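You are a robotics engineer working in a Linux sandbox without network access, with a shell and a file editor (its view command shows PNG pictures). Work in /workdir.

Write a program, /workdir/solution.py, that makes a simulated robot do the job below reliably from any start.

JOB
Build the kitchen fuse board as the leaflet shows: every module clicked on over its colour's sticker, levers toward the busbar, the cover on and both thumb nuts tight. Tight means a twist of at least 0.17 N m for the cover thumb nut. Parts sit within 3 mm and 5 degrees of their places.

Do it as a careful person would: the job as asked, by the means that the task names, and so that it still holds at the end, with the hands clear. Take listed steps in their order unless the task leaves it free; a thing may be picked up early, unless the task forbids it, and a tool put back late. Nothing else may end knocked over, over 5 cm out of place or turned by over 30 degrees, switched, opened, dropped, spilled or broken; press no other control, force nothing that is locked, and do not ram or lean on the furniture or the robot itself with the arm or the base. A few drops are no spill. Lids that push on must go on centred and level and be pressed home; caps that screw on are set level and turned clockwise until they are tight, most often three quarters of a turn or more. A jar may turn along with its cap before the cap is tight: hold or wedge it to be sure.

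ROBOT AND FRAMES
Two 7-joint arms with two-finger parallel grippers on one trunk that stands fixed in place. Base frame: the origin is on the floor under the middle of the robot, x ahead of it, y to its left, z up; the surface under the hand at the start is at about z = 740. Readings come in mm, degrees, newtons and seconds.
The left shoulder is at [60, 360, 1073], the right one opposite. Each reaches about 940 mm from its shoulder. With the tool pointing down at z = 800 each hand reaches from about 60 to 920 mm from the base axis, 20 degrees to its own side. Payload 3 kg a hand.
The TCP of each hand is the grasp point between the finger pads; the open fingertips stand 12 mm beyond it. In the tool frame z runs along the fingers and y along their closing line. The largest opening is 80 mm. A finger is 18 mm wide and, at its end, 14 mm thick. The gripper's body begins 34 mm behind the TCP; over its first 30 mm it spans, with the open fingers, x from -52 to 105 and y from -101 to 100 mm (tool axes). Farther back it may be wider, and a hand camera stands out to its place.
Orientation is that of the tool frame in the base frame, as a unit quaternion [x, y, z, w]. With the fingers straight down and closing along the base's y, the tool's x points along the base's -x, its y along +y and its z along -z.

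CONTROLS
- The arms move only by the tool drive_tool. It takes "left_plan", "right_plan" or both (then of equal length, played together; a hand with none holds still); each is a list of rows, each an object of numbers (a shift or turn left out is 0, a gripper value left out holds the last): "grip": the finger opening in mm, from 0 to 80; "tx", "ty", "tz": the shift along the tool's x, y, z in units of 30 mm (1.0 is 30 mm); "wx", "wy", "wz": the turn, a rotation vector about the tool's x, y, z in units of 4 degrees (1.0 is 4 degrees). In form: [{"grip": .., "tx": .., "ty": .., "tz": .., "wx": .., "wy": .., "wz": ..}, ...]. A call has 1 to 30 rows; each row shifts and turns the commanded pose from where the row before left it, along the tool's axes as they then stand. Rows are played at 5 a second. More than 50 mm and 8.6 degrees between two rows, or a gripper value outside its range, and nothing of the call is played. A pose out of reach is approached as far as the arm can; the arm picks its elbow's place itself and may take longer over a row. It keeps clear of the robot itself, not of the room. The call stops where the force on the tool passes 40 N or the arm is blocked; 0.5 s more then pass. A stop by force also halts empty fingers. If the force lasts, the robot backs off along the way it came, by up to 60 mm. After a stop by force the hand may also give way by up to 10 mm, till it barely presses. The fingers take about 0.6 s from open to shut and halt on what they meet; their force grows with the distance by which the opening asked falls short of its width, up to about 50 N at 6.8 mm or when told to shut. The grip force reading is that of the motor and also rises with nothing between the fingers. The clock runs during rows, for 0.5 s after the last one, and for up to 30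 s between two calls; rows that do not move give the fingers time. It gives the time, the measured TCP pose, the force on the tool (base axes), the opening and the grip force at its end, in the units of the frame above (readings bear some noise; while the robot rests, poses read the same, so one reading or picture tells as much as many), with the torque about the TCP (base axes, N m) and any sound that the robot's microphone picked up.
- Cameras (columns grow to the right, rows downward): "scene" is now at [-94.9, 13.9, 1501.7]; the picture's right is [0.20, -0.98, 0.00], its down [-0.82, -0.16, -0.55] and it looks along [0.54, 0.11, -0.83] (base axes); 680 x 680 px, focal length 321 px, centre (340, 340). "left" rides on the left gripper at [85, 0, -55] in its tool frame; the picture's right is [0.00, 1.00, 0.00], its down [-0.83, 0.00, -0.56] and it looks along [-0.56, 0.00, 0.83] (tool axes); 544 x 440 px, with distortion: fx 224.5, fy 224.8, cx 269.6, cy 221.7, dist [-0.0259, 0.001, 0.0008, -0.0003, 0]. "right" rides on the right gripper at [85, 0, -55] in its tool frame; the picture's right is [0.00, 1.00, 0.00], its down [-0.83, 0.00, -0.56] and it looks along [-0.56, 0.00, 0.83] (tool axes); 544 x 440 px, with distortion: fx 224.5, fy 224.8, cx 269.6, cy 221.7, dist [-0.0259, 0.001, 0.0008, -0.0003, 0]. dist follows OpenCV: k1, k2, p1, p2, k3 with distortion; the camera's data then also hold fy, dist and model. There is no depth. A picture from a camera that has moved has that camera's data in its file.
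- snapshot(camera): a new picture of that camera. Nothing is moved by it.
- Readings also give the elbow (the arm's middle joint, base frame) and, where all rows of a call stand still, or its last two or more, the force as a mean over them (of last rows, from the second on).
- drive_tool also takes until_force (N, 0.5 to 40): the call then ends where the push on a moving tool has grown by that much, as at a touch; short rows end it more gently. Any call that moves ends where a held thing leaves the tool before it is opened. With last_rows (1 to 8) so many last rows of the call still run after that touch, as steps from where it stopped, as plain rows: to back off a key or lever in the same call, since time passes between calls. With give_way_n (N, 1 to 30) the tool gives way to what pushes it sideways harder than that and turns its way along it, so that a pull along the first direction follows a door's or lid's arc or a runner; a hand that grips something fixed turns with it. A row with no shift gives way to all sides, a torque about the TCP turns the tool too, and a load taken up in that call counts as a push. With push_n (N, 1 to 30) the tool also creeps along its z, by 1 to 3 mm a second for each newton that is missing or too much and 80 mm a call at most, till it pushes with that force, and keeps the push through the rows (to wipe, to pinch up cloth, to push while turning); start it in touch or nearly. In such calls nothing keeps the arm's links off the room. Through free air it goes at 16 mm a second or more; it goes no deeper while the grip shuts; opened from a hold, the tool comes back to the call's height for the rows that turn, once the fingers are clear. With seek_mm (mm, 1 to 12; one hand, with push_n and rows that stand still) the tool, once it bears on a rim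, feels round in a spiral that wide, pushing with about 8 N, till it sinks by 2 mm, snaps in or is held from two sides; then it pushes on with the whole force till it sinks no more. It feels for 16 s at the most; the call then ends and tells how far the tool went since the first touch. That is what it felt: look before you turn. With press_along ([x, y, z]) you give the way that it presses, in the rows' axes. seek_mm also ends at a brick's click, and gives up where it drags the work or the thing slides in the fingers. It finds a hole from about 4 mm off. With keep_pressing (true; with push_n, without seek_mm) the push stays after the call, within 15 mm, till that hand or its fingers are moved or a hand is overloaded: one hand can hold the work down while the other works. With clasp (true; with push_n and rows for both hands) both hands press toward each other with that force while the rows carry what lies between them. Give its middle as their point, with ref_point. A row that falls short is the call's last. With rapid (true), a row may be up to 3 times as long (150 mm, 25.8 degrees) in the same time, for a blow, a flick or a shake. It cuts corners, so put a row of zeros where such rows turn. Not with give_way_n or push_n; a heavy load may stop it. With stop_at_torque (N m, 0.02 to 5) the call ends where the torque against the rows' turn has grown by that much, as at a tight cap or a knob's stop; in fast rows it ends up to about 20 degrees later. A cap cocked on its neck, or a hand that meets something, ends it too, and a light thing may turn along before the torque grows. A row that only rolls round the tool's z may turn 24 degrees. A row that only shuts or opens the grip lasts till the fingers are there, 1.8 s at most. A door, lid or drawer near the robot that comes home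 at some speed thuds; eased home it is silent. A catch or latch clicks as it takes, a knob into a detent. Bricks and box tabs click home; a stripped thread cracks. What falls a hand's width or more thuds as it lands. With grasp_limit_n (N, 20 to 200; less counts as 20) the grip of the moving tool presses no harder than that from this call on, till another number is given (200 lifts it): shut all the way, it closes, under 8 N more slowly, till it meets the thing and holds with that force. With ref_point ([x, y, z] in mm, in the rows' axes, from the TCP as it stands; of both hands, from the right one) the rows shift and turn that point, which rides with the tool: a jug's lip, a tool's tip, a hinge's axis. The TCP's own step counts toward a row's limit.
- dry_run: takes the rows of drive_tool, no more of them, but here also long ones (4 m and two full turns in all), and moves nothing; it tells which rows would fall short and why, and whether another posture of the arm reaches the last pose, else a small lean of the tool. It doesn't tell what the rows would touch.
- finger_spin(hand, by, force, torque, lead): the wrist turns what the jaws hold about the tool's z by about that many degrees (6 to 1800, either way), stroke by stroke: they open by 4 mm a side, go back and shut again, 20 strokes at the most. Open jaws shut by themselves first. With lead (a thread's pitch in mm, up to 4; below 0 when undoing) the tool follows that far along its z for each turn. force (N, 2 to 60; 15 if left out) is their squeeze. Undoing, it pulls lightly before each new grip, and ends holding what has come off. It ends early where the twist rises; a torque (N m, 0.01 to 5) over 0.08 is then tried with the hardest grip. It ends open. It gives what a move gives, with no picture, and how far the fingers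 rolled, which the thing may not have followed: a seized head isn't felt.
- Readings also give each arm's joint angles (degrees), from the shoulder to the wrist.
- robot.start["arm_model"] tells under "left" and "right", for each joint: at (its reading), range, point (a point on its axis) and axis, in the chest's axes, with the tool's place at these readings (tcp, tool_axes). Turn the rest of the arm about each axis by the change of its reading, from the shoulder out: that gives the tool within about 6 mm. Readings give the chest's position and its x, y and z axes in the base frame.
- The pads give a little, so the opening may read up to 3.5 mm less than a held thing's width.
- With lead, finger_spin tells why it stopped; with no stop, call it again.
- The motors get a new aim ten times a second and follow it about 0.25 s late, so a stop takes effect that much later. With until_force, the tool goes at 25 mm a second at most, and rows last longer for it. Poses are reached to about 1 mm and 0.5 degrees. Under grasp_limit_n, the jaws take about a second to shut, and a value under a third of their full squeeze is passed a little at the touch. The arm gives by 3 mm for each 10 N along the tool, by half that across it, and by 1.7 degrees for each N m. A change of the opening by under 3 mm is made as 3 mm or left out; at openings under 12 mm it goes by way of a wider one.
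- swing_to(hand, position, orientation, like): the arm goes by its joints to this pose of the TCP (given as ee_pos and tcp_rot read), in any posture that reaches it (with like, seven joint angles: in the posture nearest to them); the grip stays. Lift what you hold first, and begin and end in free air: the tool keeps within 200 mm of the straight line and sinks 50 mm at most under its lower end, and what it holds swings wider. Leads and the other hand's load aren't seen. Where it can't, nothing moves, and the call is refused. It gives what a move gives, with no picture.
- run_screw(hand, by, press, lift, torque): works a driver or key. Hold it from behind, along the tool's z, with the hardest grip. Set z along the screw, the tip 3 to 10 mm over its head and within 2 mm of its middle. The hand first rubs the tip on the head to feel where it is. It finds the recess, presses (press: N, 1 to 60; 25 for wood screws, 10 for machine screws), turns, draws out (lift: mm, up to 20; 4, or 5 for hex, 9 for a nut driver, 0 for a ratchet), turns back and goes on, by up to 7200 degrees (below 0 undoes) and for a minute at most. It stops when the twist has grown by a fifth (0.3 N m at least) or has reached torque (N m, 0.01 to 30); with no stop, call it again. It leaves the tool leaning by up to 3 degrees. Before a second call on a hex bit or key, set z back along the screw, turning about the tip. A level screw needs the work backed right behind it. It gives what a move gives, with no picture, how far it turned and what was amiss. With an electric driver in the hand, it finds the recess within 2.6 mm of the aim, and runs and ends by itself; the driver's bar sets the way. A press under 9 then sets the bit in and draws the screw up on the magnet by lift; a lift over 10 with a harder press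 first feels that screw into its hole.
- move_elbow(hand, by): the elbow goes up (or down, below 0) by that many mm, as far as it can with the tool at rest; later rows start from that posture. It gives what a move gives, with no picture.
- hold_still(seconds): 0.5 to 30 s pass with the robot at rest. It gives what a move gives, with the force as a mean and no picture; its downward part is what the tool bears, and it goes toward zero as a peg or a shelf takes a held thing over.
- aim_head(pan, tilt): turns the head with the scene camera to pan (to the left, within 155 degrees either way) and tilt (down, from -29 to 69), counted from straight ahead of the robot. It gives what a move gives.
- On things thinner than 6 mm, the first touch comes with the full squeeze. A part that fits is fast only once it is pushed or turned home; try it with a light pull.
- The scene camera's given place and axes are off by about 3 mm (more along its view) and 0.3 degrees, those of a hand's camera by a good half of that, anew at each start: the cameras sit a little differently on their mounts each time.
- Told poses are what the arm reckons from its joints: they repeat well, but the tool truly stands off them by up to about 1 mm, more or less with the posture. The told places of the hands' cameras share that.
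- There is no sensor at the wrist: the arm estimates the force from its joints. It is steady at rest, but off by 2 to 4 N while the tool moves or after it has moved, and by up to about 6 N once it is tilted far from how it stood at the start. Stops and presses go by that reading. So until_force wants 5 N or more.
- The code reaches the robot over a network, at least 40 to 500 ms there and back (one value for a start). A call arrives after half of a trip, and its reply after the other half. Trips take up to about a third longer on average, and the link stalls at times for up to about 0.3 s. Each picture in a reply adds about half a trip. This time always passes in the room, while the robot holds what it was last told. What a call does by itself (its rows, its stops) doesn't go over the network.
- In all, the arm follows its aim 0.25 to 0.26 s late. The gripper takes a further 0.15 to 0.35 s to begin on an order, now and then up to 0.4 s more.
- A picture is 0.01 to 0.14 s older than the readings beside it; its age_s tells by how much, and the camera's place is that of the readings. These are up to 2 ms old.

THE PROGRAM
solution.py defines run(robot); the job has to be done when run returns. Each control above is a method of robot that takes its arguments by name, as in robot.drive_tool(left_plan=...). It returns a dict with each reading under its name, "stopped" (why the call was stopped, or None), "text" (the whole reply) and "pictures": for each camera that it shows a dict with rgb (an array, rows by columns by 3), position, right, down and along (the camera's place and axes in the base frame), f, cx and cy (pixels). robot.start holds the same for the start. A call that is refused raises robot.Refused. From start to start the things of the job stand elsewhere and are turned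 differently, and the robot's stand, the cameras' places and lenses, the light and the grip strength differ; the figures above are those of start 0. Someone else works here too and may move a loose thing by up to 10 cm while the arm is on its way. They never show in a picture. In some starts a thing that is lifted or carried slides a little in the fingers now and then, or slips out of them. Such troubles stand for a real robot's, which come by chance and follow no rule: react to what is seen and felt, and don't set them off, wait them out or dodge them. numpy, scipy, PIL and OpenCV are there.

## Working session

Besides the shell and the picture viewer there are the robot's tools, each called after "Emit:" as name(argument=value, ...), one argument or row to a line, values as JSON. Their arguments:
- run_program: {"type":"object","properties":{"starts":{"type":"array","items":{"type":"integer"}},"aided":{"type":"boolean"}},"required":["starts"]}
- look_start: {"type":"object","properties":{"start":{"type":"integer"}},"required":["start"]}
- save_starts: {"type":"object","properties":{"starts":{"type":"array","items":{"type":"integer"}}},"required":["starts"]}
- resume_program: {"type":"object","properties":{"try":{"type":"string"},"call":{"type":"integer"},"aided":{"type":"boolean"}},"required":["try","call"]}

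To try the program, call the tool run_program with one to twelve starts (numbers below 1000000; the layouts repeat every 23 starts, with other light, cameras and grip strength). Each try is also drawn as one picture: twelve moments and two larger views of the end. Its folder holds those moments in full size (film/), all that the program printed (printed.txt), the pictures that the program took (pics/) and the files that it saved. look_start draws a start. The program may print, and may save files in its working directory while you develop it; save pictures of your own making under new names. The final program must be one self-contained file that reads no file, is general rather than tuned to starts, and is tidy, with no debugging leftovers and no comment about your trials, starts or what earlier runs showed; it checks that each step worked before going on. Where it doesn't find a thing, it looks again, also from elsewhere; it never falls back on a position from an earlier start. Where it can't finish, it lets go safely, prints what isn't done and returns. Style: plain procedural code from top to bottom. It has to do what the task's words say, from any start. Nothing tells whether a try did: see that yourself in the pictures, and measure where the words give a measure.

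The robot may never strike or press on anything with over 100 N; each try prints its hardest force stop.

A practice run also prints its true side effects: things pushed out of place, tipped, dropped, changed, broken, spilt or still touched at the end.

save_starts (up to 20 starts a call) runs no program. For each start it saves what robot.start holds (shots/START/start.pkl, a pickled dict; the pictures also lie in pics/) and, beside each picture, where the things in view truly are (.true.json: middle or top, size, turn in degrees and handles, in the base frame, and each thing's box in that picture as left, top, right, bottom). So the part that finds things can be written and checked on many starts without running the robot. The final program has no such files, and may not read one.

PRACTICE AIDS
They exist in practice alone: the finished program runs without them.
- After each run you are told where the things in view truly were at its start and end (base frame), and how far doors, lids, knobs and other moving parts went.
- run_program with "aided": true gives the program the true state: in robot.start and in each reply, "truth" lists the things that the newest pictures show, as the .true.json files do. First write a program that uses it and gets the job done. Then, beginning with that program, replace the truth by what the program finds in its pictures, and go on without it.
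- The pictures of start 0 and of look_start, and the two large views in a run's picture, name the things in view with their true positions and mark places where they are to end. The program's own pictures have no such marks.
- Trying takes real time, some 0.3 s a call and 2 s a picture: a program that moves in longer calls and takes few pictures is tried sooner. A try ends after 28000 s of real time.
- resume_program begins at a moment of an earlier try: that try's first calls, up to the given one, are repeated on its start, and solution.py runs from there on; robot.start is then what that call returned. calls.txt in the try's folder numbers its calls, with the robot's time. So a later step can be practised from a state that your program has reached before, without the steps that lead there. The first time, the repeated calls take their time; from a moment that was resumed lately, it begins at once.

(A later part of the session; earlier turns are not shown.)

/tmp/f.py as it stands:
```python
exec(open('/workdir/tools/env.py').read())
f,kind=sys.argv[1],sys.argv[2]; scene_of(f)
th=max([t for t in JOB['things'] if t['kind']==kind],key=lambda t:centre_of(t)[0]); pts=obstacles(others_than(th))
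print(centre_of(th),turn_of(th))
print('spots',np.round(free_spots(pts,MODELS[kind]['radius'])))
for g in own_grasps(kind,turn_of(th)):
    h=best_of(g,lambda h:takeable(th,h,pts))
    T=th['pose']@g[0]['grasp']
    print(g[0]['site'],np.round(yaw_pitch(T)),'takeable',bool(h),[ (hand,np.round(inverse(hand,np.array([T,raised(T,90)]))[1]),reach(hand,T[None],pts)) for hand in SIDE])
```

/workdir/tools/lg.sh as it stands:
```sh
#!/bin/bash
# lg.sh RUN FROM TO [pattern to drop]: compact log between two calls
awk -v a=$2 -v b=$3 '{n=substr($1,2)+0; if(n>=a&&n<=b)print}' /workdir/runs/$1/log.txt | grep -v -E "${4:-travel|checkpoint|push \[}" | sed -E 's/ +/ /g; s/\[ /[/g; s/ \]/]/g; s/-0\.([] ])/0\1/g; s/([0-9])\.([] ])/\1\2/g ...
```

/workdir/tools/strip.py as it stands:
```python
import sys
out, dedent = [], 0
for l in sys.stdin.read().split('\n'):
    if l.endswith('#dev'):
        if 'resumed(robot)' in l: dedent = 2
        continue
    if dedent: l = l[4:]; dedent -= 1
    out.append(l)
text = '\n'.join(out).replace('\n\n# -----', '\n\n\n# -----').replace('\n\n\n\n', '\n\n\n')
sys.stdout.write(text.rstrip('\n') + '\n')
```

```bash
cd /workdir; X='travel|push \[|survey:|checkpoint|fit case'; W=170 tools/lg.sh 038_start43 915 1280 "$X" | grep -v -E "fit seen|lowered" | head -48; grep -h -A12 " module SKEW\|stop SKEW" runs/0*/log.txt | grep -E " SKEW|gripped" | sed -E 's/ +/ /g' | cut -c1-170 | grep -A1 " SKEW" | grep -v "^--" | tail -n 14
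```

```text
[926] gripped 47.4 of 48.0 off [0 0.3 0.3]
[929] DROP end stop [-194 -56 77]
[930] put back 0.0
[986] fallen end stop [(array([805., 74., 744]), 0.5)] best 0.66
[986] === end stop [909 87.5 758.5] left site 0 [4 0 41.5] y-17 p-45 > y180 p-45 slack 14 worth 16 to [452.5 222.5]
[1000] gripped 47.0 of 48.0 off [-0.3 0.2 0.3]
[1004] fit load end stop shift [-0.4 -0.1 0.3] turn [0.1 0 0] sharp 0.65 n 107 [0.65, 0.66, 0.64, 0.6]
[1007] set down at 0.2 over table 26.7 7.5
[1009] === end stop [453.3 222.5 759] left site 0 [8 0 33.5] y0 p15 > y5 p15 slack 14 worth 15 SEAT
[1023] gripped 47.4 of 48.0 off [-0.1 -0.2 -0.6]
[1027] fit load end stop shift [0.3 0.1 -0.3] turn [0 0 0] sharp 0.61 n 141 [0.61, 0.64, 0.67, 0.62]
[1042] ! ['heard: snap']
[1043] ## pressed off [-0.5 -0.2 -0.4] turn [0.1 0.1 0.2] F [-0.7 -0.4 -2.5] op 47.4
[1046] fit after end stop shift [0 0 0] turn [0 0 0] sharp 0.00 n 0 
[1046] seated [0 0 0] [0 0 0]
[1046] === end stop [805 74.4 744.1] left site 2 [12.5 0 22] y-28 p-8 > y180 p-8 slack 14 worth 21 to [512.5 211]
[1059] gripped 30.7 of 32.0 off [0 -0.5 0.3]
[1063] fit load end stop shift [-0.4 0 0.5] turn [0 -0.1 0] sharp 0.71 n 95 [0.71, 0.71, 0.67, 0.58]
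[1066] set down at -0.3 over table 3.6 47.7
[1068] === end stop [512.6 230.4 744.5] left site 0 [12.5 0 34] y90 p50 > y180 p-40 slack 14 worth 19 to [452.5 222.5]
[1081] gripped 47.0 of 48.0 off [0 0.1 0.8]
[1085] fit load end stop shift [0.1 -0.1 -0.6] turn [0.1 0 0] sharp 0.62 n 92 [0.62, 0.62, 0.68, 0.57]
[1088] set down at -0.1 over table 17.7 9.5
[1090] === end stop [452.5 221.9 759] right site 0 [4 0 36.5] y0 p0 > y-175 p0 slack 14 worth 16 SEAT
[1153] fallen end stop [(array([430., 222., 745]), 0.5)] best 0.64
[1153] === end stop [430.9 222.5 744.7] left site 0 [10 0 22] y179 p0 > y30 p0 slack 14 worth 23 to [501 220.5]
[1167] gripped 47.0 of 48.0 off [-0.2 0.3 0]
[1171] fit load end stop shift [0.2 0 -0.4] turn [0.2 0.2 0] sharp 0.58 n 141 [0.58, 0.59, 0.58, 0.58]
[1175] set down at -0.1 over table 1.9 47.8
[1177] === end stop [518.3 230.1 744.5] left site 0 [12.5 0 34] y30 p50 > y180 p-40 slack 14 worth 19 to [457.5 222.5]
[1190] gripped 47.0 of 48.0 off [-0.1 0.3 -0.3]
[1194] fit load end stop shift [-0.8 -0.2 0.8] turn [0 0 0] sharp 0.73 n 94 [0.73, 0.73, 0.73, 0.7]
[1197] set down at -0.2 over table 19.1 11.0
[1199] === end stop [457.8 222.3 759] right site 0 [4 0 36.5] y-180 p0 > y5 p0 slack 14 worth 16 SEAT
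[1213] gripped 47.4 of 48.0 off [-0.1 0.2 0.2]
[1217] fit load end stop shift [0.4 0.1 -0.1] turn [-0.1 0.1 0] sharp 0.62 n 118 [0.62, 0.63, 0.6, 0.58]
[1224] fit load end stop shift [0.7 0 -0.7] turn [-0.1 -0.1 0] sharp 0.61 n 105 [0.61, 0.62, 0.58, 0.39]
[1230] ! {'until_force': 6} ['heard: pop']
[1232] ! ['heard: snap']
[1233] ## pressed off [1.7 0.5 0.4] turn [0 0 -0.1] F [0.1 -0.2 2.2] op 47.4
[1248] ! ['LIMIT at 41 N ']
[1248] ## poked from 0.3 off [-1 0.4 0.2] turn [-0.7 0.5 0] F [-2.1 -0.6 4.3] op 10.2
[1262] ! ['LIMIT at 40 N ']
[1262] ## poked from 0.4 off [-0.7 0.1 0.3] turn [-0.6 0.1 0] F [0.3 -1 4.4] op 0.0
[1277] ! ['LIMIT at 44 N ']
[1277] ## poked from 0.5 off [-0.8 0.7 0.4] turn [-0.6 0 0] F [0.6 -0.9 4.3] op 0.0
[1278] GAVE UP
[1278] === cover [576.8 -200.8 754.6] right site 1 [0 -51.5 26.5] y174 p0 > y180 p0 slack 14 worth 28 to [592.5 -190]
[987 1438s] === end stop SKEW [ 887.6 -111.1 758.9] right site 0 [ 0. 0. 33.5] y161 p58 > y0 p58 slack 24 worth 19 to [ 337.5 -100. ]
[1003 1467s] gripped 48.2 of 48.0 off [0.1 0.1 0.3]
[630 899s] === purple module SKEW [901.9 -82. 778.2] right site 0 [ 6. 0. 64.5] y157 p58 > y150 p58 slack 24 worth 10 to [ 817.5 -115. ]
[647 919s] gripped 47.0 of 45.0 off [-0.1 0. 0.4]
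[855 1027s] === white module SKEW [ 866.7 -117.2 750.3] right site 0 [-10. -0. 65.] y52 p-30 > y0 p60 slack 24 worth 18 to [ 312.5 -120. ]
[907 1085s] === white module SKEW [ 867. -117.5 750.1] right site 0 [-10. -0. 65.] y52 p-30 > y0 p60 slack 24 worth 16 to [ 312.5 -120. ]
[949 1168s] === end stop SKEW [ 886.3 -112.2 758.9] right site 0 [ 0. 0. 33.5] y161 p48 > y0 p48 slack 24 worth 19 to [ 337.5 -102.5]
[964 1195s] gripped 47.5 of 48.0 off [-0.1 0.3 -0.1]
[1787 2461s] === purple module SKEW [904.7 -33.6 778.4] right site 0 [12. 0. 69.5] y-180 p48 > y30 p48 slack 24 worth 5 to [ 282.5 -117.5]
[1801 2483s] gripped 0.0 of 45.0 off [-0.6 0.1 0.4]
[1245 1804s] === white module SKEW [ 864.7 -118.2 749.2] right site 0 [-10. -0. 65.] y52 p-30 > y0 p60 slack 24 worth 18 to [ 312.5 -120. ]
[1305 1891s] === white module SKEW [ 865.8 -117.3 748.8] right site 0 [10. 0. 65.] y52 p-30 > y0 p60 slack 24 worth 16 to [ 310. -120.]
```

```bash
cd /workdir; ls; wc -l src/*; cat build.sh; ls runs | tail -30
```

```text
__pycache__
build.sh
exp
pics
runs
shots
solution.py
src
src_bak1
src_bak2
src_bak3
src_bak4
src_bak5
start0
tools
view
    70 src/00_head.py
    39 src/10_geometry.py
   177 src/20_models.py
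   167 src/30_vision.py
   305 src/35_search.py
   121 src/37_fallen.py
   192 src/40_arm.py
   122 src/50_obstacles.py
   291 src/60_plan.py
   141 src/70_survey.py
   105 src/80_handle.py
   286 src/85_insert.py
    72 src/90_run.py
  2088 total
#!/bin/bash
# ./build.sh [exp files]   dev build;  RES=runs/x/stateNNNN.pkl ./build.sh ... embeds a state;  ./build.sh final
cd /workdir
if [ "$1" = final ]; then cat src/*.py | python tools/strip.py > solution.py
else cat src/*.py exp/dev.py > solution.py; for f in "$@"; do cat exp/$f.py >> solution.py; done
  if [ -n "$RES" ]; then python -c "import base64,zlib;print('RESUME =',base64.b64encode(zlib.compress(open('$RES','rb').read())))" >> solution.py; fi
fi
python -m py_compile solution.py; python -m pyflakes solution.py 2>/dev/null
035_start67
035_start68
035_start69
035_start70
035_start71
036_start24
036_start25
036_start26
036_start27
036_start28
036_start29
036_start30
036_start31
036_start32
036_start33
036_start34
036_start35
037_start26
038_start36
038_start37
038_start38
038_start39
038_start40
038_start41
038_start42
038_start43
038_start44
038_start45
038_start46
038_start47
```

```bash
cd /workdir; cat src/00_head* src/10_geometry* src/20_models*
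```

```text
"""Builds the kitchen fuse board in the leaflet's order."""
from functools import lru_cache

import cv2
import numpy as np
from scipy.spatial.transform import Rotation

JOB = {}                                   # all that is known during one run
MODELS = {}
GRASPS = {}
SIDE = {'left': 1, 'right': -1}
SHOULDER = (60.0, 360.0, 1073.0)
STRETCH = 712                              # the farthest that a wrist gets from its shoulder
EASY_LOW = np.array([-150, -90, -150, 30, -150, -25, -209.0])
EASY_HIGH = np.array([150, 95, 150, 168, 150, 170, 119.0])
CAMERA_AT, CAMERA_LEAN = (85.2, 0.0, -55.4), -34.2
COLOURS = ('table', 'white', 'grey', 'dark', 'red', 'yellow', 'orange', 'pink', 'purple', 'blue', 'green')

# Places in the case: x along the rail from the red end, y from the busbar toward the notches.
RAIL = (('red', -81, 2), ('yellow', -45, 2), ('dark', -18, 1), ('purple', 0, 1), ('blue', 18, 1), ('orange', 36, 1),
        ('pink', 54, 1), ('green', 72, 1), ('white', 90, 1))
SOCKETS = {'earth bar': (-45.0, 57.8), 'neutral bar': (45.0, 57.8)}
BUSBAR = (10.0, -53.0)
CASE = (125, 80)                           # half its length and width
GROMMET, COVER, NUT = 22.8, 28, 16         # their heights
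MODULE_TOP = 72                            # over the table, once on the rail
STUDS = ((-104.0, 56.0), (104.0, -56.0))

FINGERTIP = 12                             # beyond the TCP
BODY_ROW = 380                             # below this row of its picture the hand hides the view
FINGER_EDGES = (((9.05, 1.5, 9.53), (9.05, 13.2, 9.53)), ((9.05, 9.15, 8), (9.05, 9.15, -4.1)),
                ((9.05, 14.21, 8), (9.05, 14.21, -4.1)), ((7.5, 8.02, -5.63), (-5, 8.02, -5.63)),
                ((-8.07, 1.5, -5.63), (-8.07, 6.1, -5.63)), ((9.05, 3, -5.63), (9.05, 8.1, -5.63)),
                ((9.05, 17.02, -8), (10, 24, -20)))

# Log colour ratios (red over green, blue over green) of the paints, against white.
HUES = {'red': (1.1, -0.05), 'yellow': (0.22, -1.1), 'orange': (0.7, -0.55), 'pink': (0.62, 0.3), 'purple': (0.55, 1.0),
        'blue': (-0.5, 0.8), 'green': (-0.8, -0.62)}
WARMTH = (0.72, -0.69)                     # the way in which sunlight shifts them
CELL, LAYER, LAYERS = 2.5, 4.0, 22         # the grid in which things are searched
UPRIGHT, SIDES, ENDS, TOP = [(0, 0, 0)], [(0, 90, 0), (0, -90, 0)], [(90, 0, 0), (-90, 0, 0)], [(0, 180, 0)]
ON_TEETH = (-69.5, 0, 0)                   # the busbar's teeth prop it up on that side
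LEANS = (0.2, 0.37, 0.53, 0.68, 0.84)      # how far over a thing may have fallen before a neighbour caught it
TWO_WAY = ('grommet', 'end stop', 'white module', 'earth bar', 'neutral bar')   # the same when turned end for end
SEARCH_ORDER = (('case', 'cover'),
                ('busbar', 'earth bar', 'neutral bar', *(colour + ' module' for colour in HUES)),
                ('dark module', 'white module', 'end stop'), ('nut', 'grommet'))
LEAST_MERIT, SURE_MERIT = 0.035, 0.11
AREA = (120, -600), (1080, 600)            # the part of the room that is searched
FARTHEST = 950                             # no hand gets at a thing that is farther ahead
TALLEST = 300                              # nothing on the table is taken to be higher
LEAFLET_SLOPE = 1.8                        # the leaflet leans back, which the views from above cannot tell
MARGINS = (12, 7, 4, 2.5, 1.5, 0.6)        # the steps in which clearance is measured
SPARE, SKIM = 2.3, 1.0                     # the fingertips' least height over the table: as a rule, and for what lies low
UPRIGHT_PITCHES = (0, 7, -7, 15, -15, 27, -27, 37, -37, 48, -45, 58)
LYING_PITCHES = (0, 8, -8, 16, -16, 25, -25, -30, -35, 38, 50, 55)
LET_GO = {'grommet': 8, 'cover': 31}       # how far above its seat the fingers may have to leave a thing
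RELEASE = 4                                # by how much they open there

# Where the left hand stands for each survey picture (x, y, yaw, pitch); the right hand stands 400 mm to its right.
SURVEY = ((330, 300, 0, 20), (330, 100, 0, 20), (500, 100, 0, 34), (500, 300, 0, 34), (620, 300, 180, 34), (620, 100, 180, 34),
          (800, 100, 180, 34), (800, 300, 180, 34))
SURVEY_HEIGHT = 1050
PARK = (380, 460, 1330)
# How far above its seat a thing begins to enter it.
ENTRY = {'grommet': 23, 'busbar': 11, 'earth bar': 8, 'neutral bar': 8, 'cover': 29, 'nut': 14}
HOVER = 85                                 # from this height over its seat a thing is lined up
GAP = 1.2                                  # by so much more it keeps off its neighbour on the rail until it snaps on
PRESS = 45                                 # N
TWIST = 0.45                               # N m as the arm reckons it, which leaves well over the 0.17 asked for

# ---------------------------------------------------------------- poses (4 x 4, mm and degrees)

def frame(at=(0, 0, 0), turn=(0, 0, 0)):
    """Pose from a place and a rotation vector."""
    pose = np.eye(4)
    pose[:3, :3] = Rotation.from_rotvec(turn, degrees=True).as_matrix()
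    pose[:3, 3] = at
    return pose


def flat(x, y, z, yaw=0.0):
    return frame((x, y, z), (0, 0, yaw))


def raised(pose, dz):
    return frame((0, 0, dz)) @ pose


def apply(pose, points):
    return np.asarray(points, float) @ np.swapaxes(pose[..., :3, :3], -1, -2) + pose[..., None, :3, 3]


def rotation_vector(pose):
    return Rotation.from_matrix(pose[..., :3, :3]).as_rotvec(degrees=True)


def wrap(angle):
    return (angle + 180.0) % 360.0 - 180.0


def hand_pose(at, yaw, pitch=0.0):
    """Tool pointing down, closing line level. A positive pitch lifts the camera's side."""
    return flat(*at, yaw) @ frame(turn=(0, 180 + pitch, 0))


def yaw_pitch(tool):
    yaw = np.degrees(np.arctan2(-tool[..., 0, 1], tool[..., 1, 1]))
    return yaw, np.degrees(np.arctan2(tool[..., 2, 0], -tool[..., 2, 2]))

# ---------------------------------------------------------------- what the things look like
# Each thing is a set of coloured blocks in its own frame: z up from its foot, as it stands in the board.

def block(x, y, z, colour='white'):
    """A span is (from, to), or a half width about zero."""
    spans = [sorted(span) if isinstance(span, tuple) else (-span, span) for span in (x, y, z)]
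    return np.array(spans, float).T, COLOURS.index(colour)


def about(middle, half):
    return middle - half, middle + half


def case_blocks():
    blocks = [block(125, 80, (0, 3)), block(125, (-80, -77), (0, 30)), block(125, (77, 80), (0, 10)),
              block(112.3, 17.5, (3, 11.3), 'grey')]
    blocks += [block(about(x, 1.5), 80, (0, 30)) for x in (-123.5, 123.5)]
    blocks += [block(span, (77, 80), (0, 30)) for span in ((-125, -64), (-40, -12), (12, 40), (64, 125))]
    blocks += [block(about(x, units * 9 - 1.5), (-4.9, 17.35), (11, 11.6), colour) for colour, x, units in RAIL]
    blocks += [block(about(x, 6.9), (-13.4, -8.45), (11, 11.6), 'dark') for x in range(-100, 101, 25)]
    for side in (1, -1):
        for x, y in SOCKETS.values():
            blocks += [block(about(x, 27.4), about(y + side * 8.7, 1), (3, 9.4), 'dark'),
                       block(about(x + side * 29, 1.3), about(y, 7.6), (3, 9.4), 'dark')]
        blocks += [block(about(BUSBAR[0] + side * 50, 5.7), about(BUSBAR[1] + y, 1), (3, 14), 'dark') for y in (-5.25, 5.25)]
        blocks.append(block(about(BUSBAR[0] + side * 72, 1.25), about(BUSBAR[1], 4.7), (3, 11.9), 'dark'))
    for x, y in STUDS:
        blocks += [block(about(x, 4.5), about(y, 4.5), (3, 55), 'yellow'), block(about(x, 2.7), about(y, 2.7), (55, 72), 'grey')]
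    return blocks


def module_blocks(colour, units):
    half = units * 9 - 0.5
    blocks = [block(half, 40, (6, 48)), block(half, (18, 40), (0, 6)), block(half, (-40, -18), (0, 6)),
              block(half, 22.5, (48, 66))]
    if colour != 'white':
        blocks += [block(half - 2, (-12.8, -5), (66, 73.7), colour), block(half - 0.6, (15.1, 21.2), (66, 66.3), colour),
                   block(half - 1.6, (-5, 2.8), (66, 66.3), 'dark')]
    return blocks


def bar_blocks(colour):
    return [block(6.9, 27, (0, 22), colour), block(4, 24, (22, 31), 'yellow'),
            *(block(2, about(y, 2), (31, 32.8), 'grey') for y in range(-20, 21, 8))]


def kind_blocks():
    kinds = {colour + ' module': module_blocks(colour, units) for colour, _, units in RAIL}
    kinds['case'] = case_blocks()
    kinds['cover'] = [block(125, (23, 80), (0, 28)), block(125, (-80, -23), (0, 28)), block((99.6, 125), 23, (0, 28)),
                      block((-125, -99.6), 23, (0, 28)), block(62, (38, 66), (28, 28.3), 'yellow')]
    kinds['grommet'] = [block(5.8, 11.5, (3, GROMMET), 'dark'), *(block(about(x, 1.8), 14.7, (0, GROMMET), 'dark') for x in (4, -4))]
    kinds['busbar'] = [block(69.9, 3.65, (0, 27), 'yellow')]
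    kinds['busbar'] += [block(about(x, 2.4), (3.65, 12.25), (22.8, 24), 'orange') for x in range(-64, 63, 18)]
    kinds['earth bar'], kinds['neutral bar'] = bar_blocks('green'), bar_blocks('blue')
    kinds['end stop'] = [block(4.5, 24, (6, 38), 'grey')] + [block(4.5, span, (0, 6), 'grey') for span in ((18, 24), (-24, -18))]
    kinds['nut'] = [block(x, y, (0, 16), 'dark') for x, y in ((11, 4.6), (8.4, 8.4), (4.6, 11))]
    kinds['nut'] += [block(x, y, (16, 16.3), 'yellow') for x, y in ((3, (2.8, 4.6)), (3, (-4.6, -2.8)), ((2.8, 4.6), 3), ((-4.6, -2.8), 3))]
    return kinds


def holder(points, boxes):
    """For each point the last box that holds it, or -1."""
    inside = ((points[:, None] > boxes[:, 0]) & (points[:, None] < boxes[:, 1])).all(2)
    return np.where(inside.any(1), len(boxes) - 1 - inside[:, ::-1].argmax(1), -1)


def spread(low, high, spacing):
    count = max(1, int(round((high - low) / spacing)))
    return low + (np.arange(count) + 0.5) / count * (high - low)


def edge_samples(boxes, colours, spacing):
    """Points on the edges that show, and the edges' directions."""
    points, axes = [], []
    for box in boxes:
        for axis in np.flatnonzero(box[1] - box[0] > 1.9):
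            spans = [spread(box[0, k] + 0.5, box[1, k] - 0.5, spacing) if k == axis else box[:, k] for k in range(3)]
            points.append(np.stack(np.meshgrid(*spans), -1).reshape(-1, 3))
            axes += [axis] * len(points[-1])
    points, axes, unit = np.concatenate(points), np.array(axes), np.eye(3)
    around = np.stack([holder(points + 0.1 * (a * unit[axes - 1] + b * unit[axes - 2]), boxes)
                       for a in (1, -1) for b in (1, -1)], 1)
    shows = (around >= 0).sum(1) % 2 == 1
    shows |= (around < 0).any(1) & (np.diff(np.sort(np.append(colours, -1)[around], 1)) > 0).all(1, where=[False, True, True])
    return points[shows], unit[axes[shows]]


def face_samples(boxes, colours, spacing):
    """Points on the outer faces, with their normals and colours."""
    points, normals, paints = [], [], []
    for box, colour in zip(boxes, colours):
        for axis in range(3):
            for end in (0, 1):
                spans = [box[end:end + 1, k] if k == axis else spread(box[0, k], box[1, k], spacing) for k in range(3)]
                grid = np.stack(np.meshgrid(*spans), -1).reshape(-1, 3)
                normal = np.eye(3)[axis] * (2 * end - 1)
                grid = grid[holder(grid + 0.1 * normal, boxes) < 0]
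                if np.delete(box[1] - box[0], axis).min() > 1:
                    points += list(grid)
                    normals += [normal] * len(grid)
                    paints += [colour] * len(grid)
    return np.array(points), np.array(normals), np.array(paints)


def rings_of(kind):
    """The round edges of a thing, all level: x, y, z and radius."""
    if kind.endswith('module') and kind != 'white module':
        return [(x, y, 48.1, 4) for x in ((-9, 9) if kind in ('red module', 'yellow module') else (0,)) for y in (-31, 31)]
    return {'cover': [(x, y, 28.1, 3.5) for x, y in STUDS],
            'nut': [(0, 0, 16, 12.4), (0, 0, 4, 12.4), (0, 0, 16.3, 4.5), (0, 0, 16.3, 3)]}.get(kind, [])


def ring_samples(x, y, z, radius):
    turn = np.linspace(0, 2 * np.pi, int(3 * radius) + 6, endpoint=False)
    return np.c_[x + radius * np.cos(turn), y + radius * np.sin(turn), z + 0 * turn], np.c_[-np.sin(turn), np.cos(turn), 0 * turn]


def build_model(kind, blocks):
    boxes, colours = np.array([box for box, _ in blocks]), np.array([colour for _, colour in blocks])
    size = np.ptp(boxes.reshape(-1, 3), axis=0).max()
    spacing = 5.0 if size > 200 else 3.0 if size > 60 else 2.0
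    straight = [] if kind == 'nut' else [edge_samples(boxes, colours, 0.8 * spacing)]
    edges, directions = (np.concatenate(part) for part in zip(*straight, *(ring_samples(*ring) for ring in rings_of(kind))))
    faces, normals, paints = face_samples(boxes, colours, spacing)
    MODELS[kind] = {'boxes': boxes, 'colours': colours, 'edges': edges, 'directions': directions, 'faces': faces, 'normals': normals,
                    'paints': paints, 'middle': (edges.min(0) + edges.max(0)) / 2, 'radius': np.linalg.norm(np.ptp(edges, axis=0)) / 2}


def add_to_case(kind, seat):
    """From now on the thing counts as a part of the case."""
    case, part = MODELS['case'], MODELS[kind]
    build_model('case', [*zip(case['boxes'], case['colours']), *zip(np.sort(apply(seat, part['boxes']), 1), part['colours'])])


@lru_cache(maxsize=200)
def finger_boxes(gap):
    steps = ((9.1, 14.3, (-6, 12)), (9.3, 18, (-10, -6)), (9.6, 21, (-15, -10)), (10, 24, (-20, -15)), (10.3, 25.5, (-25, -20)),
             (10.5, 26.5, (-36, -25)))
    return np.array([block(half, (side * gap / 2, side * (gap / 2 + thick)), z)[0] for side in (1, -1) for half, thick, z in steps])


@lru_cache
def body_boxes():
    """The gripper's body, its camera and the wrist in the tool frame."""
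    spans = ((19, 102, (-46, -34)), ((-52, 33), 102, (-75, -45)), (33, 102, (-100, -75)), ((72, 96), 17, (-84, -50)),
             ((30, 115), 17, (-92, -66)), (48, 48, (-150, -100)))
    return np.array([block(*span)[0] for span in spans])


def passage(points, directions, boxes):
    """Where the rays from the points enter and leave each box, in multiples of their length."""
    directions = np.where(abs(directions) < 1e-6, 1e-6, directions).astype(np.float32)
    enter, leave = np.float32(0), np.float32(np.inf)
    for k in range(3):
        low, high = ((boxes[:, end, k] - points[:, k, None]).astype(np.float32) / directions[..., k, None] for end in (0, 1))
        enter, leave = np.maximum(enter, np.minimum(low, high)), np.minimum(leave, np.maximum(low, high))
    return enter, leave


def crosses(points, directions, boxes, reach=1.0):
    """Whether the rays from the points meet any of the boxes within reach times their length."""
    enter, leave = passage(points, directions, boxes)
    return (enter < np.minimum(leave, reach)).any(1)


def grown(boxes, margin):
    return boxes + np.array([-margin, margin])[:, None]


def bounds(boxes):
    return np.array([[boxes[:, 0].min(0), boxes[:, 1].max(0)]])


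def corners(boxes):
    return boxes[..., np.arange(8)[:, None] >> [0, 1, 2] & 1, [0, 1, 2]].reshape(-1, 3)
```

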